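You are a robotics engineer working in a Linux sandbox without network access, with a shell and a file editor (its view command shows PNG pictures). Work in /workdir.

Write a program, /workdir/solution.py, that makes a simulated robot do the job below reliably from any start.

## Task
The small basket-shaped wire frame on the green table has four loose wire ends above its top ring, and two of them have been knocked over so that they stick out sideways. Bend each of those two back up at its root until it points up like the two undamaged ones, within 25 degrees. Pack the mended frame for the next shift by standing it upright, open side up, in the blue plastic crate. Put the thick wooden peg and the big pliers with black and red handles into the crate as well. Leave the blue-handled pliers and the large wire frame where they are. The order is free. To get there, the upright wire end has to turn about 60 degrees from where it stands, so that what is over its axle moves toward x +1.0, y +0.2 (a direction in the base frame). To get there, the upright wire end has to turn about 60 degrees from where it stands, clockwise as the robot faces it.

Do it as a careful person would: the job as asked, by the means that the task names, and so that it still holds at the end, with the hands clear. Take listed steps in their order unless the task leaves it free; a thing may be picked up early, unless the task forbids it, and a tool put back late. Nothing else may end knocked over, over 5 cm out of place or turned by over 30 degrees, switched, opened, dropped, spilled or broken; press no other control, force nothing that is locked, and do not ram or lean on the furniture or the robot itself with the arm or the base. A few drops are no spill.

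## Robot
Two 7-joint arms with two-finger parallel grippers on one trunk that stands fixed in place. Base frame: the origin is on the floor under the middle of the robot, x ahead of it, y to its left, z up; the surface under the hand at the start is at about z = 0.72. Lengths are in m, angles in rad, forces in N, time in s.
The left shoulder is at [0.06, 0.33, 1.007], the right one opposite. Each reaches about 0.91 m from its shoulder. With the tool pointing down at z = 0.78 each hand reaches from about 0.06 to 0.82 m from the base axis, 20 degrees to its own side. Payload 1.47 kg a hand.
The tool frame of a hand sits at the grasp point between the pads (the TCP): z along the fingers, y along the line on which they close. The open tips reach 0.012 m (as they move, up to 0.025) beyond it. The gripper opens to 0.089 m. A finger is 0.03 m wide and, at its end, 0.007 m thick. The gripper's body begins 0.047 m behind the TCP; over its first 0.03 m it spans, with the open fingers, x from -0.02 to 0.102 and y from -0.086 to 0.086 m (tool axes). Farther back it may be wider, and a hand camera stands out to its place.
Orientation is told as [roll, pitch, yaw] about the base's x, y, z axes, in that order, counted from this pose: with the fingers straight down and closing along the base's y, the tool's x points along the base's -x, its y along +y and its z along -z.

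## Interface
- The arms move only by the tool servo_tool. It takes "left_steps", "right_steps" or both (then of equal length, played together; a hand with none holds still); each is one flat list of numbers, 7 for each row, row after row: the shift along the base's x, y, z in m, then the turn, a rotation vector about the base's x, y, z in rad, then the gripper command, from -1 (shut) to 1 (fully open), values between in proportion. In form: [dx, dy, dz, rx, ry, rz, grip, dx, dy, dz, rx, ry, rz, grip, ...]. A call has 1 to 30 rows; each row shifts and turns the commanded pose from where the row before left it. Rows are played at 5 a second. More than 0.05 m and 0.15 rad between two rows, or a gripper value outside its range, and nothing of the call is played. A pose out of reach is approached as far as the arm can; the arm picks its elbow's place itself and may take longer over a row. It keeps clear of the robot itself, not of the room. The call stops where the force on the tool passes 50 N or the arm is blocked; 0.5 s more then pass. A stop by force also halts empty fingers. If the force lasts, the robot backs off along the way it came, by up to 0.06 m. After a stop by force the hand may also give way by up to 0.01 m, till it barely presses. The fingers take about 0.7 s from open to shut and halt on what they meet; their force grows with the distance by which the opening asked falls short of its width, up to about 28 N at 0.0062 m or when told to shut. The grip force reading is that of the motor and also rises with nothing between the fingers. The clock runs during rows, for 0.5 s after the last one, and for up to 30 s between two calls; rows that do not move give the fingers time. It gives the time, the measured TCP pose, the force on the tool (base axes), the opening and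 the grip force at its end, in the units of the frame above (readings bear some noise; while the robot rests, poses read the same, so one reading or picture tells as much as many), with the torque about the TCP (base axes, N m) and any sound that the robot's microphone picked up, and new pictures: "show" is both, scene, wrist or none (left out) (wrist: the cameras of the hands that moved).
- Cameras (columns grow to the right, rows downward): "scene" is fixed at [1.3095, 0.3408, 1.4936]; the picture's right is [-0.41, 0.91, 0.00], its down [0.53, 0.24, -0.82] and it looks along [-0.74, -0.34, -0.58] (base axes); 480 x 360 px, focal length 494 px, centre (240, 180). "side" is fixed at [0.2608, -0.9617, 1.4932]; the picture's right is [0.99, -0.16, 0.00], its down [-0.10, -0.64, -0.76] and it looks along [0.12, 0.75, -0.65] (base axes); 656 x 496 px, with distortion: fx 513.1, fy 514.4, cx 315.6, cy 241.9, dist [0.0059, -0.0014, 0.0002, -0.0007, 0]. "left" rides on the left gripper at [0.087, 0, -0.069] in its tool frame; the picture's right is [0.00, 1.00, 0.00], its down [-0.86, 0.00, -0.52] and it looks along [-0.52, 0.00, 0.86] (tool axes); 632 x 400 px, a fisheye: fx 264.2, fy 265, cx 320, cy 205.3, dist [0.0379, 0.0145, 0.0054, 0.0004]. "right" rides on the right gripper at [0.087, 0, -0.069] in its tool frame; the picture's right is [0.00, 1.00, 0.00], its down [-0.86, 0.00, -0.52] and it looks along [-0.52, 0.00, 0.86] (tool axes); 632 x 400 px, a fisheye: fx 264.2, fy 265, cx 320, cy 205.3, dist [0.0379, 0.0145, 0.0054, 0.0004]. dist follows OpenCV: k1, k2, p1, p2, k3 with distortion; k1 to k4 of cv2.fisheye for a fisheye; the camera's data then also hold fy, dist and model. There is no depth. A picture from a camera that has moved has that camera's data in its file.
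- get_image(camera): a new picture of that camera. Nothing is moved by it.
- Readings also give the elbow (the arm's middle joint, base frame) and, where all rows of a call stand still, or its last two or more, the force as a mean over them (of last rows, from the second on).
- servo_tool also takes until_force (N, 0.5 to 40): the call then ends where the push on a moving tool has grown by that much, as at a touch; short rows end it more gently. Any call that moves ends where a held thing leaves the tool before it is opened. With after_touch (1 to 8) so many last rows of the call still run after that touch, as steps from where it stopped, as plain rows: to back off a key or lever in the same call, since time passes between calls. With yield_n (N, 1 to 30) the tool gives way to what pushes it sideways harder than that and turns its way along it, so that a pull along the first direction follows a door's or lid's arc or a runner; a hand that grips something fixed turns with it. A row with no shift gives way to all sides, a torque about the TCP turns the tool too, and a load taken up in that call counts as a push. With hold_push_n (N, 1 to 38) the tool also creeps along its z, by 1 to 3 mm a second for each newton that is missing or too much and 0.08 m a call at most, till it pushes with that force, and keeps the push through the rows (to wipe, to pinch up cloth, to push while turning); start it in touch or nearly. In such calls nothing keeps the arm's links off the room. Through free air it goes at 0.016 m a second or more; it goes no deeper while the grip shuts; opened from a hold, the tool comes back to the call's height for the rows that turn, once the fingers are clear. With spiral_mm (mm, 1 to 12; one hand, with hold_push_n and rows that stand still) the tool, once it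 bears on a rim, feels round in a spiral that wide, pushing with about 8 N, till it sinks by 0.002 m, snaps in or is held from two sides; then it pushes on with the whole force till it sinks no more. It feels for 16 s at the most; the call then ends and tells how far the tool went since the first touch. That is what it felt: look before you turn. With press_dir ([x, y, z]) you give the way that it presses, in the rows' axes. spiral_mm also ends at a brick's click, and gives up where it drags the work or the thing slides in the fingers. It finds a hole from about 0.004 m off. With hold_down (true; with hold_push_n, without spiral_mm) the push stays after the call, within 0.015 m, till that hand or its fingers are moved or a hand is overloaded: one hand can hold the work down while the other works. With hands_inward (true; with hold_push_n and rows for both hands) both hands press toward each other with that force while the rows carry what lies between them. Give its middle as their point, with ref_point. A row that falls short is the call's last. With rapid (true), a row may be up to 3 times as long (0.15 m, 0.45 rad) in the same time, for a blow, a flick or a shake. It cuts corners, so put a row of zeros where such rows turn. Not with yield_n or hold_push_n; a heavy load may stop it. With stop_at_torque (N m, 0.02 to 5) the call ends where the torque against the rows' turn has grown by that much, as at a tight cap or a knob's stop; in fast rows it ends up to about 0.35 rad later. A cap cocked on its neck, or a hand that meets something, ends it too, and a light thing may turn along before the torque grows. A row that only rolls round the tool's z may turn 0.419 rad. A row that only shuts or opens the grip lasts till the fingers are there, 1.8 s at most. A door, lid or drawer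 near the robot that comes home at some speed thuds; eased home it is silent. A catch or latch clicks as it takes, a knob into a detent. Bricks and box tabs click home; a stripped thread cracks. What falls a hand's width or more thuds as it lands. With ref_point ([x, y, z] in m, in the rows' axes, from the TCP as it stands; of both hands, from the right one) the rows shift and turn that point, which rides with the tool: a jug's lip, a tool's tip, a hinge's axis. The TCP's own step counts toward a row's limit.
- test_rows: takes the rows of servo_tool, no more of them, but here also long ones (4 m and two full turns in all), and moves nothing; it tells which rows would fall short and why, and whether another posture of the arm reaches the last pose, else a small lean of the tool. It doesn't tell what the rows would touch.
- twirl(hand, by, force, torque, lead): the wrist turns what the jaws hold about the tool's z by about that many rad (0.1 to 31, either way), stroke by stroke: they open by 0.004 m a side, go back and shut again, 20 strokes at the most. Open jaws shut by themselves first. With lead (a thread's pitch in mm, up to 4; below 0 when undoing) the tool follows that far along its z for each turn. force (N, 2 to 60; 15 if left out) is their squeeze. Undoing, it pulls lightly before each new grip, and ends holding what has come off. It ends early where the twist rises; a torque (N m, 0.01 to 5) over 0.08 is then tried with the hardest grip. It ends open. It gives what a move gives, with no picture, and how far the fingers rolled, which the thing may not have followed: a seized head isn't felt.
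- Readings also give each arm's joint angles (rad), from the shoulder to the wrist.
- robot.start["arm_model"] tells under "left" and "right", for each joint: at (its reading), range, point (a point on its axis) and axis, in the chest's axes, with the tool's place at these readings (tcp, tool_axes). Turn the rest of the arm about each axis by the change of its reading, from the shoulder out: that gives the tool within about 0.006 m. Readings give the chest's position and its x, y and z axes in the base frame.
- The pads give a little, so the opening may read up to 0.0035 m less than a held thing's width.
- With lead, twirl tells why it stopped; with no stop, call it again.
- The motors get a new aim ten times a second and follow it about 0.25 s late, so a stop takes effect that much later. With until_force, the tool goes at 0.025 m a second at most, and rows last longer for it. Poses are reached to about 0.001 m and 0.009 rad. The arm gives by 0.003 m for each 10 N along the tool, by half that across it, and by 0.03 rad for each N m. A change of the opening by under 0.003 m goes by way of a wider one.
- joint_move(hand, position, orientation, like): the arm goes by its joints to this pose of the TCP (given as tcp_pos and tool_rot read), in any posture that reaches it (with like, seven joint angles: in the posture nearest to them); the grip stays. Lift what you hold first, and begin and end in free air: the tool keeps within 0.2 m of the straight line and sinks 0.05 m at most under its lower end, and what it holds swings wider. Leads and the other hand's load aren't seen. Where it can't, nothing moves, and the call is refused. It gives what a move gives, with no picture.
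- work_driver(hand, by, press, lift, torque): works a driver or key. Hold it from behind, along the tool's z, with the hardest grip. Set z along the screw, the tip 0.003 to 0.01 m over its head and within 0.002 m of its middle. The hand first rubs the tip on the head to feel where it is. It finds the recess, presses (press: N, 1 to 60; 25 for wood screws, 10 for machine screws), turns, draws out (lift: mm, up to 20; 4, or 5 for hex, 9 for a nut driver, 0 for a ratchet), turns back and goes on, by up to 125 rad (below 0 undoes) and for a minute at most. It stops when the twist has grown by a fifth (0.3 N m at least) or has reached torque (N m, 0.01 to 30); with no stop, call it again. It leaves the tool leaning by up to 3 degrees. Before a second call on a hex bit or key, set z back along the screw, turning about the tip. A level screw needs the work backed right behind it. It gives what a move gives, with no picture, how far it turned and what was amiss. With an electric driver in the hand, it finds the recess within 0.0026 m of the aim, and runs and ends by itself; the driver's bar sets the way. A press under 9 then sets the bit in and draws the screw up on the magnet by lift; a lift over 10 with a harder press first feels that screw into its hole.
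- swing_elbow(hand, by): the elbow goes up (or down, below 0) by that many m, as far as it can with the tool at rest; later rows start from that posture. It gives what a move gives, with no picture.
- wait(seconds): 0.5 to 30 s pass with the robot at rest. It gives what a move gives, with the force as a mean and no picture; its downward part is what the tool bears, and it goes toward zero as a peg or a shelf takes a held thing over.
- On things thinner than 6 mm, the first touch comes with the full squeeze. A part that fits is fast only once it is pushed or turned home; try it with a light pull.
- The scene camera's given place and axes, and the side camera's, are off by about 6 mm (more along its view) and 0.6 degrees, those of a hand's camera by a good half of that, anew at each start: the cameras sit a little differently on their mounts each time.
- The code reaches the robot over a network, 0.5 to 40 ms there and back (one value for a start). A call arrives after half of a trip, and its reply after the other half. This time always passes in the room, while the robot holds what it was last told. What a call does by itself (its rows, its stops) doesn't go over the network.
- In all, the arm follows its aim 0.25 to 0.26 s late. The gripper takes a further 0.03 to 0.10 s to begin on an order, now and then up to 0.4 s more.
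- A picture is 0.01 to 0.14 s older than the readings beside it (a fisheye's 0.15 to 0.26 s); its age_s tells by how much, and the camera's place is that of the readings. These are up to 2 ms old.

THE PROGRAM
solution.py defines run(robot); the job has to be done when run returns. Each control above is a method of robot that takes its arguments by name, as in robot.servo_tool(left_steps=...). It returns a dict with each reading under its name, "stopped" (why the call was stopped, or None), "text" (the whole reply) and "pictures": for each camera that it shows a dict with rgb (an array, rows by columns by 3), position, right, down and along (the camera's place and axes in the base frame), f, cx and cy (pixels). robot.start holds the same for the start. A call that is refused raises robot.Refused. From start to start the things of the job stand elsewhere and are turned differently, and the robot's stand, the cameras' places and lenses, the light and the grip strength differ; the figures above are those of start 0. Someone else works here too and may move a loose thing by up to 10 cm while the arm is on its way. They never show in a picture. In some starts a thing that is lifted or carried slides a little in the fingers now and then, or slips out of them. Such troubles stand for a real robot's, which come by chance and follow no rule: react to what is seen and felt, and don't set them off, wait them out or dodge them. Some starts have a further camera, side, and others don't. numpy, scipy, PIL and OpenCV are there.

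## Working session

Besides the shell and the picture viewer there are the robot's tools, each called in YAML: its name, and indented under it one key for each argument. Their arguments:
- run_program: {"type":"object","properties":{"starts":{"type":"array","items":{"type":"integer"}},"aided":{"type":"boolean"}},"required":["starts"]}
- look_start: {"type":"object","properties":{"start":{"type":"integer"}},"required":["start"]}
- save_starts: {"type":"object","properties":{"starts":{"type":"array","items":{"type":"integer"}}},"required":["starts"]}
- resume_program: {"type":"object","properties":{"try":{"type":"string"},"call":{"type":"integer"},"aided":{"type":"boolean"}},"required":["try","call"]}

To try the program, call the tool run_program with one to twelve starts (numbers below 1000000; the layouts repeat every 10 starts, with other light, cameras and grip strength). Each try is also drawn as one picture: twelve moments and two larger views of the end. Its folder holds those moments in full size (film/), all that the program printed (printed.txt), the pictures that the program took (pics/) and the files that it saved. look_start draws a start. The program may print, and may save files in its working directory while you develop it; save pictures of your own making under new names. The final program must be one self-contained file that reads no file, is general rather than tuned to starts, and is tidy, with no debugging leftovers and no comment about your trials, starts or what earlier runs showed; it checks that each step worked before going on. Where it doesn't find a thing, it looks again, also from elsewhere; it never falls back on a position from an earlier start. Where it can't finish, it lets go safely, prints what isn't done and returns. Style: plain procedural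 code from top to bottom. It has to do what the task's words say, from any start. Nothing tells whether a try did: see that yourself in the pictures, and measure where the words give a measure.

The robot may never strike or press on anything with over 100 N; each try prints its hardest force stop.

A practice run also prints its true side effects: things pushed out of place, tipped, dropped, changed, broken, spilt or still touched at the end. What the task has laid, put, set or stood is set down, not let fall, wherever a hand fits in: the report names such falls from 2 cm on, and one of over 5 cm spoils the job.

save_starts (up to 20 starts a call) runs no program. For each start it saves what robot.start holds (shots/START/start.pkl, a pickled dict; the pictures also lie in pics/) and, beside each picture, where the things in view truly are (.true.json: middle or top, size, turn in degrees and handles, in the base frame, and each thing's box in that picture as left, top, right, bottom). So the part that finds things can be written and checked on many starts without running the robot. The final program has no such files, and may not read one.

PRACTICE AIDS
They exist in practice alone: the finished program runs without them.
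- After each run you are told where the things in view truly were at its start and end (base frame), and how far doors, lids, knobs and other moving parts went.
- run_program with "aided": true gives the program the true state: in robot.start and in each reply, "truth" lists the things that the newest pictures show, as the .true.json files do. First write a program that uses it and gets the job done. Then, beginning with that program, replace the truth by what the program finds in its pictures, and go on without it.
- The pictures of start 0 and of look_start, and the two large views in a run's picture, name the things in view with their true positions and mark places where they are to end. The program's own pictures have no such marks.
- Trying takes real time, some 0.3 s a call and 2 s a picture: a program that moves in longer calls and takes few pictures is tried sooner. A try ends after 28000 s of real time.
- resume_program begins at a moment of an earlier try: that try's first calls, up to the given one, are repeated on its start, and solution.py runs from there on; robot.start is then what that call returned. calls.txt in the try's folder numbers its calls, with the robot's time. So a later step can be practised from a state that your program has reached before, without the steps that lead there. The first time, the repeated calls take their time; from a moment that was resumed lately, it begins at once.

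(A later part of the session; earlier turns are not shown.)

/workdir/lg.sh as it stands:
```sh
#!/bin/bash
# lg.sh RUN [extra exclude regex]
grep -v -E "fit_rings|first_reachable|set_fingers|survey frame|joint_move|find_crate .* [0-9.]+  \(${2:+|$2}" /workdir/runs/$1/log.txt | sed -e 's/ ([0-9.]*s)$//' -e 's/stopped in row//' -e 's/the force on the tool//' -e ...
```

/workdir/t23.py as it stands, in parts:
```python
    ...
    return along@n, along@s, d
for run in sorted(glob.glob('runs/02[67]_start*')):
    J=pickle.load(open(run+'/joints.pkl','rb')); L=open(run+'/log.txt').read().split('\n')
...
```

```bash
cd /workdir && W=150 ./lg.sh 030_start45 'confirm|find_crate|pliers_shown|set_fingers|put FAILED|carry FAILED' | head -34; echo; W=150 ./lg.sh 030_start41 'confirm|find_crate|pliers_shown|set_fingers|put FAILED|carry FAILED|frame|bend' | head -32; for r in runs/030_start*; do grep "locate frame" $r/log.txt | tail -1 | cut -c1-100; done; sed -i 's/02\[67\]_start/030_start/' t23.py; python3 t23.py | cut -c1-110
```

```text
[34] #17 locate_crate crate [0.71 0.233] yaw -7 sc 0.99
[47] #26 locate frame [ 0.658 -0.129 ] yaw 88 sc 0.92 leans [63 63 4 4] sure 0.33
[50] #30 locate peg [ 0.415 -0.237 ] yaw 0 sc 0.93 standing
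[53] #34 locate peg [ 0.415 -0.237 ] yaw 0 sc 0.92 standing
[53] #35 plan_grasp left straight [ 0.41 -0.24 0.81 0.52 0. 0. ] room 0.025
[67] #44 pick peg left w 0.0395 gf 20.3 F [0.0, -0.3, -1.2] M [0.0, 0.0, 0.02]
[77] call 48 8 (left hand): the held thing left the tool; the commanded pose is now [0.4563, -0.1716, 0.9366] {F: [-0.1, -0.4, 1.1] g: 15.7}
[84] #55 locate peg [ 0.461 -0.163 ] yaw 0 sc 0.94 standing
[84] #56 plan_grasp left straight [ 0.46 -0.16 0.81 1.05 0.17 -0.1 ] room 0.025
[101] #65 pick peg left w 0.04 gf 20.3 F [0.7, -0.5, -0.9] M [-0.01, 0.0, 0.02]
[108] call 68 13 (left hand): the held thing left the tool; the commanded pose is no [0.3996, -0.1725, 1.0223] {F: [0.2, 0.4, 1.2] g: 15.9}
[116] #74 locate peg [ 0.399 -0.16 ] yaw 0 sc 0.97 standing
[116] #75 plan_grasp left straight [ 0.4 -0.16 0.81 3.14 0. 0. ] room 0.025
[130] #84 pick peg left w 0.0402 gf 20.3 F [0.3, 0.0, -2.0] M [-0.01, 0.0, -0.03]
[142] #88 carry left w 0.0402 gf 19.9 F [0.0, 0.2, -1.7] M [-0.01, -0.04, -0.04]
[151] call 92 7 (left hand): touch [0.5782, 0.209, 0.8611] {F: [1.0, -0.5, 1.3] g: 20.3}
[157] #96 put left w 0.0887 gf 0.0 F [0.1, -0.4, 0.3] M [0.01, 0.03, -0.03]
[160] #100 locate peg [0.579 0.216 0.733] yaw 0 sc 0.95 standing
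[172] #106 locate pliers [ 0.402 -0.612 ] yaw 266 sc 0.90 spread 1
[172] #107 plan_grasp right one handle [ 0.38 -0.59 0.74 -1.51 0. 0. ] room 0.025
[190] call 116 11 (right hand): touch [0.3824, -0.5931, 0.7445] {F: [0.5, -0.3, 0.1] g: 0.0}
[200] #121 pick pliers right w 0.0177 gf 20.9 F [-0.1, 0.0, -3.4] M [0.01, 0.09, 0.03]
[212] #125 carry right w 0.0177 gf 20.7 F [-1.1, 0.0, -2.5] M [0.05, -0.09, -0.02]
[212] call 126 20 (right hand): touch [0.4555, -0.2514, 0.7527] {F: [0.5, 0.8, -2.3] g: 21.0}
[221] #130 put right w 0.0889 gf 0.1 F [-1.2, -0.5, -0.2] M [-0.02, -0.01, 0.0]
[235] #137 locate pliers [ 0.433 -0.245 ] yaw 101 sc 0.91 spread 9
[240] #140 plan_grasp left neck [ 0.43 -0.23 0.74 1.77 0. 0. ] room 0.025
[259] #153 pick pliers nothing held
[261] #157 locate pliers [ 0.439 -0.243 ] yaw 101 sc 0.91 spread 0
[261] #158 plan_grasp left both handles [ 0.44 -0.26 0.74 1.76 0. 0. ] room 0.025
[279] #169 pick pliers left w 0.0617 gf 21.5 F [-0.8, 0.6, -3.3] M [-0.03, 0.0, -0.04]
[298] #179 locate pliers [ 0.379 -0.252 ] yaw 263 sc 0.91 spread 0
[298] #180 plan_grasp left both handles [ 0.38 -0.23 0.74 4.58 0. 0. ] room 0.025
[317] #191 pick pliers left w 0.0618 gf 20.3 F [-0.8, 0.9, -2.2] M [-0.01, 0.01, 0.0]

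[33] #17 locate_crate crate [0.681 0.358] yaw 0 sc 0.97
[54] #31 locate peg [ 0.732 -0.137 ] yaw 0 sc 0.88 standing
[71] #40 locate pliers [ 0.392 -0.52 ] yaw 85 sc 0.88 spread 1
[71] #41 plan_grasp right both handles [ 0.39 -0.54 0.74 -4.79 0. 0. ] room 0.016
[89] #52 pick pliers right w 0.0617 gf 25.9 F [0.2, -0.3, -3.9] M [-0.01, -0.01, 0.02]
[98] #55 carry right w 0.0617 gf 25.9 F [-0.4, -0.8, -3.0] M [-0.01, 0.01, 0.0]
[98] call 56 23 (right hand): touch [0.4895, -0.1791, 0.7409] {F: [-0.1, -0.2, -2.3] g: 25.4}
[108] #60 put right w 0.0889 gf 0.1 F [-0.6, 0.1, 0.9] M [0.03, 0.02, -0.02]
[122] #67 locate pliers [ 0.493 -0.16 ] yaw 87 sc 0.85 spread 0
[122] #68 plan_grasp left both handles [ 0.49 -0.18 0.74 1.52 0. 0. ] room 0.025
[134] pick FAILED the picture does not show the pliers between the fingers
[140] #82 locate pliers [ 0.474 -0.119 ] yaw 113 sc 0.84 spread 0
[140] #83 plan_grasp left both handles [ 0.48 -0.14 0.74 1.97 0. 0. ] room 0.025
[156] call 94 7 (left hand): the held thing left the tool; the commanded pose is now [0.4809, -0.1356, 0.779] {F: [-0.9, 0.4, -0.5] g: 22.7}
[158] pick FAILED the pliers slipped out of the fingers
[164] #101 locate pliers [ 0.476 -0.115 ] yaw 114 sc 0.85 spread 0
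[164] #102 plan_grasp left both handles [ 0.48 -0.13 0.74 1.99 0. 0. ] room 0.025
[182] #113 pick pliers left w 0.0618 gf 28.0 F [0.3, 0.1, -3.3] M [-0.03, 0.01, -0.02]
[194] #117 carry left w 0.0618 gf 28.0 F [-0.4, -0.4, -2.2] M [0.0, 0.02, 0.02]
[203] call 121 22 (left hand): touch [0.6228, 0.3512, 0.755] {F: [0.6, -0.2, -3.8] g: 28.1}
[214] #125 put left w 0.0887 gf 0.0 F [0.1, -0.2, 0.3] M [0.0, 0.01, 0.01]
[216] #129 locate pliers [0.626 0.371 0.733] yaw 91 sc 0.83 spread 0
[228] #138 plan_grasp left ring [ 0.57 0.09 0.81 1.01 -0.07 -0.12] room 0.013
[256] #153 carry left w 0.0052 gf 26.1 F [-0.3, 0.3, -0.5] M [0.0, 0.09, 0.01]
[256] call 154 24 (left hand): touch [0.465, -0.1306, 0.8032] {F: [-0.8, 0.9, 0.5] g: 25.5}
[265] #158 put left w 0.089 gf 0.0 F [0.2, 0.5, -0.9] M [-0.01, 0.0, -0.01]
[376] #225 plan_grasp left ring [ 0.48 -0.14 0.81 1.73 0.02 -0.14] room 0.010
[406] #241 carry left w 0.0051 gf 26.2 F [0.1, -0.2, -1.3] M [0.03, 0.1, 0.0]
[414] call 245 23 (left hand): touch [0.666, 0.3568, 0.82] {F: [0.0, 0.2, -0.3] g: 26.5}
[426] #249 put left w 0.0889 gf 0.1 F [-0.5, 0.1, -1.0] M [-0.01, -0.02, 0.02]
[448] #263 locate peg [ 0.731 -0.137 ] yaw 0 sc 0.88 standing
[453] #267 plan_grasp left aslant [ 0.73 -0.13 0.81 2.62 -0.26 -0.45] room 0.025
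[424] #254 locate frame [0.702 0.3   0.733] yaw 44 sc 0.89 leans [4 3 4 4] sure 0.16 (0.6s)
[466] #284 locate frame [0.655 0.308 0.733] yaw 47 sc 0.87 leans [-2  1  6  4] sure 0.23 (0.8s)
[394] #260 locate frame [0.653 0.356 0.733] yaw 46 sc 0.87 leans [2 7 4 4] sure 0.20 (0.5s)
[493] #295 locate frame [0.652 0.297 0.733] yaw 46 sc 0.83 leans [-7  4  1  6] sure 0.18 (0.5s)
[549] #335 locate frame [0.751 0.359 0.733] yaw 47 sc 0.90 leans [4 3 2 4] sure 0.04 (1.1s)
[454] #285 locate frame [0.659 0.312 0.733] yaw 42 sc 0.86 leans [-4  2 -5  4] sure 0.22 (0.5s)
[606] #375 locate frame [0.782 0.226 0.733] yaw 39 sc 0.91 leans [4 2 3 4] sure 0.24 (0.5s)
[519] #304 locate frame [0.704 0.304 0.733] yaw 46 sc 0.84 leans [-4  4  3  4] sure 0.24 (0.5s)
32 r 70. 20.    | J3  2.05 J5 -0.19 J6  1.20 ez 1.20 n  0.77 s -0.63 | J3  2.05 J5  0.28 J6  1.23 ez 1.28 n  0
32 l -70.  20.  | J3  0.65 J5  0.75 J6  0.87 ez 1.17 n  0.32 s -0.85 | J3 -0.01 J5 -0.23 J6  0.52 ez 1.24 n  0
33 r 52. 35.    | J3  0.52 J5 -0.64 J6  1.57 ez 1.25 n  0.89 s -0.43 | J3  0.48 J5  0.12 J6  1.39 ez 1.28 n  0
33 l 90.  0.    | J3 -0.68 J5  1.46 J6  1.90 ez 1.10 n  0.58 s -0.81 | J3 -1.19 J5  0.94 J6  1.32 ez 1.15 n  0
36 r 52. 35.    | J3  0.61 J5 -0.64 J6  1.66 ez 1.23 n  0.92 s -0.38 | J3  0.75 J5  0.08 J6  1.37 ez 1.27 n  0
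36 l -70.  20.  | J3 -0.08 J5  1.23 J6  1.22 ez 1.21 n  0.33 s -0.86 | J3 -0.49 J5  0.12 J6  0.43 ez 1.27 n  0
38 r 52. 35.    | J3  0.25 J5 -0.62 J6  1.59 ez 1.23 n  0.88 s -0.47 | J3  0.35 J5  0.06 J6  1.52 ez 1.23 n  0
38 l -70.  20.  | J3  0.63 J5  0.60 J6  1.05 ez 1.14 n  0.44 s -0.85 | J3  0.07 J5 -0.22 J6  0.52 ez 1.24 n  0
41 l 52. 35.    | J3  0.41 J5 -1.28 J6  1.29 ez 1.14 n  0.48 s  0.75 | J3  0.89 J5 -0.82 J6  0.33 ez 1.18 n  0
41 r 90.  0.    | J3  0.12 J5 -1.26 J6  1.28 ez 1.25 n  0.32 s -0.88 | J3  0.18 J5 -0.07 J6  0.83 ez 1.28 n  0
44 l -52.  35.  | J3  1.13 J5  0.38 J6  0.31 ez 1.19 n  0.10 s -0.73 | J3 -0.05 J5 -0.99 J6  0.47 ez 1.27 n  0
44 r 52. 35.    | J3 -0.30 J5 -0.39 J6  1.41 ez 1.27 n  0.91 s -0.39 | J3 -0.44 J5  0.27 J6  1.39 ez 1.29 n  0
45 r -70.  20.  | J3  1.84 J5  0.46 J6  0.46 ez 1.06 n  0.15 s -0.85 | J3  2.16 J5  0.86 J6  0.61 ez 1.27 n  0
45 l 52. 35.    | J3 -0.49 J5 -0.74 J6  0.58 ez 1.17 n  0.24 s  0.66 | J3  0.54 J5  0.19 J6  0.47 ez 1.19 n  0
47 r 90.  0.    | J3  1.94 J5 -0.11 J6  0.98 ez 1.14 n  0.58 s -0.79 | J3  1.85 J5  0.22 J6  0.81 ez 1.29 n  0
47 l -52.  35.  | J3  0.57 J5  0.53 J6  0.87 ez 1.15 n  0.45 s -0.74 | J3 -0.38 J5 -0.35 J6  0.24 ez 1.23 n  0
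```

```bash
cd /workdir && cat build.sh && wc -l p*.py solution.py && cat p1_head.py
```

```text
#!/bin/bash
# build.sh dev  -> with logging wrapper; build.sh -> final
cd /workdir
if [ "$1" = dev ]; then cat p1_head.py p2_see.py p3_move.py p4_job.py p5_dev.py > solution.py; else cat p1_head.py p2_see.py p3_move.py p4_job.py > solution.py; fi
python3 -c "import solution" && wc -l solution.py
    77 p1_head.py
   353 p2_see.py
   327 p3_move.py
   625 p4_job.py
    85 p5_dev.py
  1467 solution.py
  2934 total
"""Mend the small wire frame and pack it into the crate with the peg and the big pliers."""
import contextlib
import itertools

import cv2
import numpy as np
from scipy import ndimage, optimize
from scipy.spatial.transform import Rotation

# Sizes of the things (m, rad).
TABLE = 0.72
RINGS = ((0.0853, 0.0993), (0.0794, 0.0496), (0.0668, 0.0006))  # radius and height, top ring first
RING_R, RING_H = RINGS[0]
END_LENGTH, UPRIGHT = 0.082, np.radians(3.5)  # a wire end, and the outward lean of an undamaged one
GIVE = np.radians(3)  # how far the fingers swing before a wire end follows
PIVOT = 0.052  # from the middle of the pliers to their joint
PEG_R, PEG_H = 0.02, 0.12
CRATE_HALF = np.array([0.2, 0.15])
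CRATE_H, CRATE_WALL, CRATE_FLOOR = 0.172, 0.019, 0.013
BIG_R, BIG_H = 0.19, 0.30

# The robot.
SIDE = {"left": 1, "right": -1}
SHOULDER = np.array([0.06, 0.33, 1.007])
UPPER_ARM, FOREARM = 0.298, 0.351
OPEN = 0.089
LIFT = 0.04  # how high a thing is carried over the table
UP = np.array([0.0, 0.0, 1.0])
DOWN_POSE = np.diag([-1.0, 1.0, -1.0])

# For each grip, the opening on the way to it, and the least and greatest opening once it holds.
GRIPS = {"ring": (0.04, 0.001, 0.012), "straight": (0.075, 0.033, 0.046), "aslant": (0.066, 0.033, 0.046),
         "both handles": (0.086, 0.055, 0.068), "one handle": (0.036, 0.011, 0.024), "neck": (0.086, 0.03, 0.068)}
# Ways to pinch a wire end (degrees): the closing line's skew from the end's axle, and the wire's slant on the pads.
# The greater the skew, the less the stroke depends on friction, but the further the hand has to lean.
PINCHES = ((90, 0), (70, 20), (-70, 20), (52, 35), (-52, 35))

# What is known while the job runs.
NOW = {}    # the latest readings
ASKED = {}  # for each hand, the opening last asked for
SEEN = {}   # the things that stand or lie somewhere, by name
HELD = {}   # for each hand that holds a thing: its name, how it stood, the pose that gripped it, the opening
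CLOTH = {}  # a grid over the table, and the pictures' votes for bare cloth at each of its points
SNAGS = []  # poses that were tried and should rather not be tried again
JOLTS = []  # places at which a hand ran hard into something


class Failed(Exception):
    """A step could not be done."""


class Lost(Failed):
    """A thing is not to be seen from anywhere."""


def heading(angle):
    angle = np.asarray(angle, float)
    return np.stack([np.cos(angle), np.sin(angle), np.zeros_like(angle)], -1)


def wrap(angle):
    return (angle + np.pi) % (2 * np.pi) - np.pi


def turned(vector):
    return Rotation.from_rotvec(vector).as_matrix()


def circle(count):
    return np.linspace(0, 2 * np.pi, count, endpoint=False)


def apart(a, b):
    """Level distance between two places."""
    return np.hypot(a[0] - b[0], a[1] - b[1])
```

```bash
cd /workdir && cat p2_see.py
```

```text
# ---------------------------------------------------------------- cameras

def project(pic, points):
    """Pixel places of points in the base frame."""
    d = np.asarray(points, float) - pic["position"]
    x, y, z = d @ pic["right"], d @ pic["down"], d @ pic["along"]
    if pic.get("model") == "fisheye":
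        k, r = pic["dist"], np.hypot(x, y) + 1e-9
        t = np.minimum(np.arctan2(r, z), 1.6)
        s = t * np.polyval([k[3], k[2], k[1], k[0], 1], t * t) / r
    else:
        s = 1 / np.maximum(z, 1e-3)
    return np.stack([pic["cx"] + pic["f"] * x * s, pic["cy"] + pic.get("fy", pic["f"]) * y * s], -1)


def rays(pic, pixels):
    """Unit directions of pixels in the base frame."""
    x = (pixels[..., 0] - pic["cx"]) / pic["f"]
    y = (pixels[..., 1] - pic["cy"]) / pic.get("fy", pic["f"])
    z = np.ones_like(x)
    if pic.get("model") == "fisheye":
        k, r = pic["dist"], np.hypot(x, y) + 1e-9
        t = r
        for _ in range(8):
            t = r / np.polyval([k[3], k[2], k[1], k[0], 1], t * t)
        x, y, z = x / r * np.sin(t), y / r * np.sin(t), np.cos(t)
    d = x[..., None] * pic["right"] + y[..., None] * pic["down"] + z[..., None] * pic["along"]
    return d / np.linalg.norm(d, axis=-1, keepdims=True)


def sample(image, pixels):
    """Image values at pixel places, zero outside the picture."""
    flat = pixels.reshape(-1, 2).astype(np.float32)
    grid = np.pad(flat, ((0, -len(flat) % 512), (0, 0))).reshape(-1, 512, 2)
    values = cv2.remap(image, grid, None, cv2.INTER_LINEAR)
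    return values.reshape((-1,) + image.shape[2:])[:len(flat)].reshape(pixels.shape[:-1] + image.shape[2:])


def plane(centre, half, step, z):
    """A level grid of points around a centre; rows run along x."""
    half = np.broadcast_to(half, 2)
    xs, ys = (centre[i] + step * np.arange(-round(half[i] / step), round(half[i] / step) + 1) for i in (0, 1))
    return np.stack(np.broadcast_arrays(xs[:, None], ys[None, :], z), -1)


def ramp(value, low, high):
    return np.clip((value - low) / (high - low), 0, 1).astype(np.float32)


def hand_boxes(opening):
    """Boxes (lower corner, upper corner) that hold the hand, in its tool frame."""
    half, knuckle = opening / 2, 0.058 + 0.03 * np.sqrt(opening / 0.089)
    tip = 0.025 - 0.013 * (opening / 0.089) ** 2
    return np.array([
        [[-0.016, half, -0.022], [0.016, half + 0.012, tip]],
        [[-0.016, -half - 0.012, -0.022], [0.016, -half, tip]],
        [[-0.016, half, -0.047], [0.016, half + 0.028, -0.018]],
        [[-0.016, -half - 0.028, -0.047], [0.016, -half, -0.018]],
        [[-0.016, -knuckle, -0.085], [0.016, knuckle, -0.047]],
        [[-0.036, -0.053, -0.16], [0.036, 0.053, -0.047]],
        [[-0.06, -0.02, -0.118], [-0.036, 0.02, -0.076]],
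        [[0.07, -0.015, -0.1], [0.106, 0.015, -0.06]],
        [[0.036, -0.007, -0.125], [0.075, 0.007, -0.088]],
        [[-0.05, -0.055, -0.3], [0.05, 0.055, -0.16]]])


def prepare(pic, place, axes, opening):
    """Add colour layers and a wire filter to the picture of a hand that has this place, axes and opening."""
    pic = dict(pic)
    rgb = cv2.GaussianBlur(pic["rgb"].astype(np.float32), (0, 0), 0.6)
    r, g, b = np.moveaxis(rgb + 4, -1, 0)
    valid = (cv2.GaussianBlur(rgb.max(2), (0, 0), 1.5) > 8).astype(np.uint8)
    grid = np.stack(np.meshgrid(*[np.linspace(0, 1, 4)] * 3), -1).reshape(-1, 3)
    for low, high in hand_boxes(opening)[:4]:
        finger = project(pic, place + (low + grid * (high - low)) @ axes.T)
        cv2.fillConvexPoly(valid, cv2.convexHull(finger.astype(np.int32)), 0)
    valid[int(0.86 * len(valid)):] = 0
    valid = cv2.erode(valid, np.ones((9, 9), np.uint8))
    pic["valid"] = valid = valid.astype(np.float32)
    pic["green"] = ramp(g / np.maximum(r, b), 1.1, 1.45) * valid
    pic["blue"] = ramp(b / r, 1.3, 1.5) * ramp(b / g, 1.08, 1.22) * valid
    pic["red"] = ramp(r / np.maximum(g, b), 1.4, 1.8) * valid
    pic["wood"] = ramp(r / g, 0.98, 1.1) * ramp(r / g, 1.7, 1.55) * ramp(g / b, 1.12, 1.22) * ramp(r, 40, 55) * valid
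    pic["dark"] = ramp(g / np.maximum(r, b), 1.45, 1.1) * ramp(g, 150, 110) * (1 - pic["blue"]) * valid
    high, low = rgb.max(2), rgb.min(2)
    colour = 0.5 * np.log(high - low + 10) + (high - low) / (high + 12)
    for layer, image in (("grey wire", colour), ("dark wire", 1.5 * np.log(high + 10))):
        pic[layer] = np.stack([ndimage.gaussian_filter(image, 1.3, order) * valid * 1.3 ** 2
                               for order in ((0, 2), (1, 1), (2, 0))], -1)
    xx, xy, yy = np.moveaxis(pic["grey wire"], -1, 0)
    pic["ridge"] = np.maximum((xx + yy) / 2 + np.hypot((xx - yy) / 2, xy), 0)
    return pic


def wire_along(pic, points, directions, layer="grey wire"):
    """How much the picture shows a thin wire through these points in these directions (-0.3 to 1)."""
    at = project(pic, points)
    t = project(pic, points + 0.001 * directions) - at
    t /= np.linalg.norm(t, axis=-1, keepdims=True) + 1e-9
    xx, xy, yy = np.moveaxis(sample(pic[layer], at), -1, 0)
    across = t[..., 1] ** 2 * xx - 2 * t[..., 0] * t[..., 1] * xy + t[..., 0] ** 2 * yy
    lengthwise = xx + yy - across
    return np.maximum(np.tanh((across - 0.7 * np.abs(lengthwise)) / 0.05), -0.3)


def climb(score, start, steps):
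    """Local maximum of score near start, and its value."""
    start, steps = np.asarray(start, float), np.asarray(steps, float)
    simplex = np.vstack([np.zeros(len(start)), np.eye(len(start))])
    best = optimize.minimize(lambda v: -score(start + v * steps), simplex[0], method="Nelder-Mead",
                             options={"initial_simplex": simplex, "xatol": 0.05, "fatol": 1.0, "maxfev": 200})
    return start + best.x * steps, -best.fun


# ---------------------------------------------------------------- the small frame

def ring_score(pic, feet, count):
    """Mean wire response along the rings, as far as they are in view, for frames that stand at these feet."""
    a = circle(count)
    points = np.asarray(feet)[..., None, None, :] + np.array([r * heading(a) + h * UP for r, h in RINGS])
    shown = sample(pic["valid"], project(pic, points)).mean((-1, -2))
    return wire_along(pic, points, heading(a + np.pi / 2)).mean((-1, -2)) / np.maximum(shown, 0.6)


def fit_rings(pic, feet):
    """The small frame, standing upright close to one of these feet."""
    fits = []
    for foot in feet:
        view = foot + 0.05 * UP - pic["position"]
        tries = (foot + plane((0, 0), 0.006, 0.002, 0)[:, :, None]
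                 + np.linspace(-0.012, 0.012, 7)[:, None] * view / np.linalg.norm(view)).reshape(-1, 3)
        scores = ring_score(pic, tries, 48)
        fits.append((scores.max(), *tries[scores.argmax()]))
    foot, score = climb(lambda f: ring_score(pic, f, 96), max(fits)[1:], [0.0015] * 3)
    return {"at": np.array([foot[0], foot[1], feet[0][2]]), "foot": foot, "score": score}


def find_rings(pic, centre, half, floor):
    """The small frame standing upright at this floor height, found by its three rings."""
    step = 0.0025
    grid = plane(centre, np.add(half, 0.09), step, floor)
    ridge = np.tanh(pic["ridge"] / 0.05)
    radius = np.linalg.norm(plane((0, 0), 0.1, step, 0), axis=-1)
    total = 0
    for r, h in RINGS:
        band, wide = (np.exp(-0.5 * ((radius - r) / s) ** 2) for s in (0.002, 0.007))
        kernel = band / band.sum() - wide / wide.sum()
        total = total + cv2.filter2D(sample(ridge, project(pic, grid + h * UP)), -1, kernel)
    total[np.any(np.abs(grid[..., :2] - centre[:2]) > half, -1)] = -1
    peaks = np.argwhere(total == ndimage.maximum_filter(total, 7))
    return fit_rings(pic, grid[tuple(peaks[np.argsort(-total[tuple(peaks.T)])[:6]].T)])


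def end_direction(azimuth, lean):
    lean = np.asarray(lean, float)[..., None]
    return heading(azimuth) * np.sin(lean) + UP * np.cos(lean)


def rib_points(azimuths):
    heights = np.linspace(0.006, RING_H - 0.004, 20)
    radii = np.interp(heights, [h for _, h in RINGS[::-1]], [r for r, _ in RINGS[::-1]])
    return heading(azimuths)[:, None] * radii[:, None] + heights[:, None] * UP


def end_scores(pic, foot, azimuths, leans, rib):
    """Evidence for a wire end at each azimuth and lean; what rings, ribs or fingers cover counts little."""
    unclear = (1 - pic["valid"]).astype(np.float32)
    wires = [r * heading(np.linspace(0, 2 * np.pi, 49)) + h * UP for r, h in RINGS] + list(rib_points(rib + circle(8)))
    cv2.polylines(unclear, [np.round(project(pic, foot + w)).astype(np.int32) for w in wires], False, 1, 3)
    directions = end_direction(azimuths[:, None], leans[None, :])[:, :, None]
    points = (foot + RING_R * heading(azimuths)[:, None, None] + RING_H * UP
              + directions * np.linspace(0.008, 0.07, 24)[:, None])
    clear = sample(1 - unclear, project(pic, points))
    wire = np.maximum(*(wire_along(pic, points, directions, layer) for layer in ("grey wire", "dark wire")))
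    return (clear * wire + 0.2 * (1 - clear)).mean(-1)


def find_ends(views):
    """Azimuth of a wire end, the outward leans of all four in turn, and how sure the least sure of them is.

    views are pairs of a picture and the frame's foot in it.
    """
    azimuths, leans = circle(360), np.radians(np.arange(-36, 101, 2))
    ribs = rib_points(azimuths)
    rib_score = sum(wire_along(pic, foot + ribs, np.gradient(ribs, axis=1) / 0.004).mean(-1) for pic, foot in views)
    rib = azimuths[rib_score.reshape(8, -1).mean(0).argmax()]
    around = (rib + circle(8)[:, None] + np.radians([-1, 0, 1])).ravel()
    score = np.mean([end_scores(pic, foot, around, leans, rib).reshape(8, 3, -1).max(1) for pic, foot in views], 0)
    first = int(score[1::2].max(1).sum() > score[::2].max(1).sum())
    found, sure = [], []
    for row in score[first::2]:
        rival = np.abs(leans - leans[row.argmax()]) > 0.25 + 0.3 * abs(leans[row.argmax()])
        found.append(np.average(leans[~rival], weights=np.exp(row[~rival] / 0.03)))
        sure.append(row.max() - row[rival].max())
    return rib + first * np.pi / 4, np.array(found), min(sure)


# ---------------------------------------------------------------- the other things

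def pliers_shape():
    """Points (towards the head, across) of the pliers' red parts, dark parts and surroundings."""
    u, v = plane((0, 0), (0.124, 0.048), 0.002, 0)[..., :2].reshape(-1, 2).T
    middle = np.interp(u, [-0.096, -0.07, -0.04, -0.01, 0.012, 0.028], [0.02, 0.0245, 0.0245, 0.021, 0.016, 0.0115])
    handle = np.hypot(np.abs(v) - middle, u - np.clip(u, -0.096, 0.028)) - 0.008
    head = np.maximum(np.abs(v) - np.interp(u, [0.08, 0.105], [0.015, 0.005]), np.abs(u - 0.068) - 0.037)
    outside = np.minimum(handle, head)
    collar = np.abs(u - 0.012) < 0.019
    inlay = (np.abs(u + 0.064) < 0.026) & (np.abs(v) > 0.022)
    points = np.stack([u, v], -1)
    return (points[(handle < 0) & collar], points[(outside < 0) & ~collar & ~inlay],
            points[(outside > 0) & (outside < 0.008)])


def opened(points, spread):
    """Where points of the shut pliers go when these open by an angle."""
    u, v = np.moveaxis(np.subtract(points, (PIVOT, 0)), -1, 0)
    a = np.sign(u * v) * spread / 2
    return np.stack([PIVOT + u * np.cos(a) - v * np.sin(a), u * np.sin(a) + v * np.cos(a)], -1)


def laid(points, place, yaw):
    """Flat points (along, across) laid out at a place and turned by yaw."""
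    points = np.asarray(points, float)
    return place + points[..., :1] * heading(yaw) + points[..., 1:2] * heading(yaw + np.pi / 2)


def find_pliers(pic, centre, half, floor):
    """The red and black pliers lying at this floor height; the yaw points to their head."""
    step, z = 0.004, floor + 0.011
    layers, shape = (pic["red"], pic["dark"], np.maximum(pic["green"], pic["blue"])), pliers_shape()
    grid = plane(centre, np.add(half, 0.13), step, z)
    pixels = project(pic, grid)
    flat = [sample(layer, pixels) for layer in layers]
    edges = step * np.arange(-33.5, 34)
    fits = []
    for yaw, spread in itertools.product(circle(60), (0, 0.17, 0.34, 0.5)):
        total = 1
        for image, points in zip(flat, shape):
            kernel = np.histogram2d(*laid(opened(points, spread), 0, yaw)[:, :2].T, bins=edges)[0] / len(points)
            total = total * cv2.filter2D(image, -1, kernel, borderType=cv2.BORDER_CONSTANT)
        total[np.any(np.abs(grid[..., :2] - centre[:2]) > half, -1)] = 0
        fits.append((total.max(), *grid.reshape(-1, 3)[total.argmax(), :2], yaw, spread))

    def score(v):
        return np.prod([sample(layer, project(pic, laid(opened(points, v[3]), (v[0], v[1], z), v[2]))).mean()
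                        for layer, points in zip(layers, shape)]) ** (1 / 3)

    (x, y, yaw, spread), best = climb(score, max(fits)[1:], [0.003, 0.003, 0.04, 0.05])
    return {"at": np.array([x, y, floor]), "yaw": yaw, "spread": max(spread, 0), "score": best}


def pliers_shown(pic, pliers):
    """How much of the pliers shows where they were measured to be, as far as the fingers leave them in view."""
    body = opened(np.vstack(pliers_shape()[:2]), pliers["spread"])
    pixels = project(pic, laid(body, pliers["at"] + 0.011 * UP, pliers["yaw"]))
    return sample(np.maximum(pic["red"], pic["dark"]), pixels).sum() / (sample(pic["valid"], pixels).sum() + 1)


def peg_points(at, yaw=None):
    """The rims of a peg that stands at a place, or lies there along yaw."""
    rim = PEG_R * heading(circle(20))
    if yaw is None:
        return np.vstack([at + rim, at + rim + PEG_H * UP])
    rim = at + (PEG_R + rim[:, :1]) * UP + rim[:, 1:2] * heading(yaw + np.pi / 2)
    return np.vstack([rim + side * PEG_H / 2 * heading(yaw) for side in (-1, 1)])


def on_level(pic, pixels, z):
    """Where the rays of pixels meet a level plane."""
    d = rays(pic, np.asarray(pixels, float))
    return pic["position"] + d * ((z - pic["position"][2]) / np.minimum(d[..., 2:], -0.05))


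def find_peg(pic, centre, half, floor):
    """The peg, standing or lying at this floor height, found by its outline."""
    mask = cv2.morphologyEx((pic["wood"] > 0.5).astype(np.uint8), cv2.MORPH_CLOSE, np.ones((5, 5), np.uint8))
    count, labels, stats, middles = cv2.connectedComponentsWithStats(
        cv2.morphologyEx(mask, cv2.MORPH_OPEN, np.ones((5, 5), np.uint8)))
    ground, best = np.maximum(pic["green"], pic["blue"]), {"score": 0}
    for i in range(1, count):
        guess = on_level(pic, middles[i], floor + 0.04)
        left, _, width, _, area = stats[i]
        cut_off = left == 0 or left + width == mask.shape[1]
        if area < 100 or cut_off or np.any(np.abs(guess[:2] - centre[:2]) > np.add(half, 0.04)):
            continue
        blob = (labels == i).astype(np.uint8)
        band = (cv2.dilate(blob, np.ones((13, 13))) > cv2.dilate(blob, np.ones((5, 5)))) & (pic["valid"] > 0)
        if ground[band].sum() < 0.25 * band.sum():
            continue
        hull = cv2.convexHull(cv2.findNonZero(blob)).astype(np.float32)
        area = cv2.contourArea(hull)

        def overlap(v):
            model = project(pic, peg_points(np.array([v[0], v[1], floor]), *v[2:]))
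            model = cv2.convexHull(model.astype(np.float32))
            shared = cv2.intersectConvexConvex(model, hull)[0]
            return shared / (area + cv2.contourArea(model) - shared)

        middle = cv2.minAreaRect(hull)[0]
        standing = on_level(pic, middle, floor + PEG_H / 2)[:2]
        lying = max(((*on_level(pic, middle, floor + PEG_R)[:2], yaw) for yaw in circle(24)[:12]), key=overlap)
        for start in (standing, lying):
            fit, score = climb(overlap, start, [0.005, 0.005, 0.15][:len(start)])
            if score > best["score"]:
                best = {"at": np.array([fit[0], fit[1], floor]), "yaw": fit[2] if len(fit) > 2 else 0.0,
                        "standing": len(fit) == 2, "score": score}
    return best


def find_crate(pic, near=None):
    """The crate, from its outline; near is where it was seen before, if only that is to be checked."""
    mask = cv2.morphologyEx((pic["blue"] > 0.5).astype(np.uint8), cv2.MORPH_CLOSE, np.ones((5, 5), np.uint8))
    contours = cv2.findContours(mask, cv2.RETR_EXTERNAL, cv2.CHAIN_APPROX_NONE)[0]
    if not contours:
        return {"score": 0}
    filled = cv2.fillConvexPoly(np.zeros_like(mask), cv2.convexHull(max(contours, key=cv2.contourArea)), 1)
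    pixels = np.argwhere(pic["valid"][::3, ::3] > 0)[:, ::-1] * 3
    inside, d = filled[pixels[:, 1], pixels[:, 0]] > 0, rays(pic, pixels.astype(float))
    if inside.sum() < 300:
        return {"score": 0}
    size = np.array([*CRATE_HALF, CRATE_H / 2])

    def overlap(v):
        axes = turned(v[2] * UP)
        eye, way = (pic["position"] - (v[0], v[1], TABLE + CRATE_H / 2)) @ axes, d @ axes + 1e-9
        first, second = (-size - eye) / way, (size - eye) / way
        hit = ramp(np.maximum(first, second).min(1) - np.minimum(first, second).max(1), -0.004, 0.004)
        shared = hit[inside].sum()
        return shared / (hit.sum() + inside.sum() - shared)

    if near:
        return dict(near, score=overlap([*near["at"][:2], near["yaw"]]))
    x, y, _ = on_level(pic, pixels[inside].mean(0), TABLE + 0.13)
    fit = max((climb(overlap, (x, y, yaw), [0.03, 0.03, 0.2]) for yaw in (0, np.pi / 2)), key=lambda f: f[1])[0]
    fit, score = climb(overlap, fit, [0.004, 0.004, 0.02])
    return {"at": np.array([fit[0], fit[1], TABLE]), "yaw": wrap(2 * fit[2]) / 2, "score": score}


def find_big_frame(pic):
    """The large frame, taken as a ball full of wires."""
    density = cv2.GaussianBlur(ramp(pic["ridge"], 0.03, 0.1) * (1 - pic["blue"]), (0, 0), 5)
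    pixels = np.argwhere(pic["valid"][::6, ::6] > 0)[:, ::-1] * 6
    wires, d = np.minimum(density[pixels[:, 1], pixels[:, 0]], 0.3) - 0.15, rays(pic, pixels.astype(float))

    def filled(v):
        way = np.array([v[0], v[1], TABLE + BIG_H / 2]) - pic["position"]
        miss = np.sqrt(np.maximum(way @ way - np.maximum(d @ way, 0) ** 2, 0))
        inside, band = ramp(miss, 0.205, 0.185), ramp(miss, 0.26, 0.24)
        return (wires @ inside / (inside.sum() + 50) - wires @ (band - inside) / ((band - inside).sum() + 50)) / 0.3

    start = max(plane((0.65, -0.4), (0.25, 0.4), 0.04, 0).reshape(-1, 3)[:, :2], key=filled)
    (x, y), score = climb(filled, start, [0.02, 0.02])
    return {"at": np.array([x, y, TABLE]), "score": score}
```

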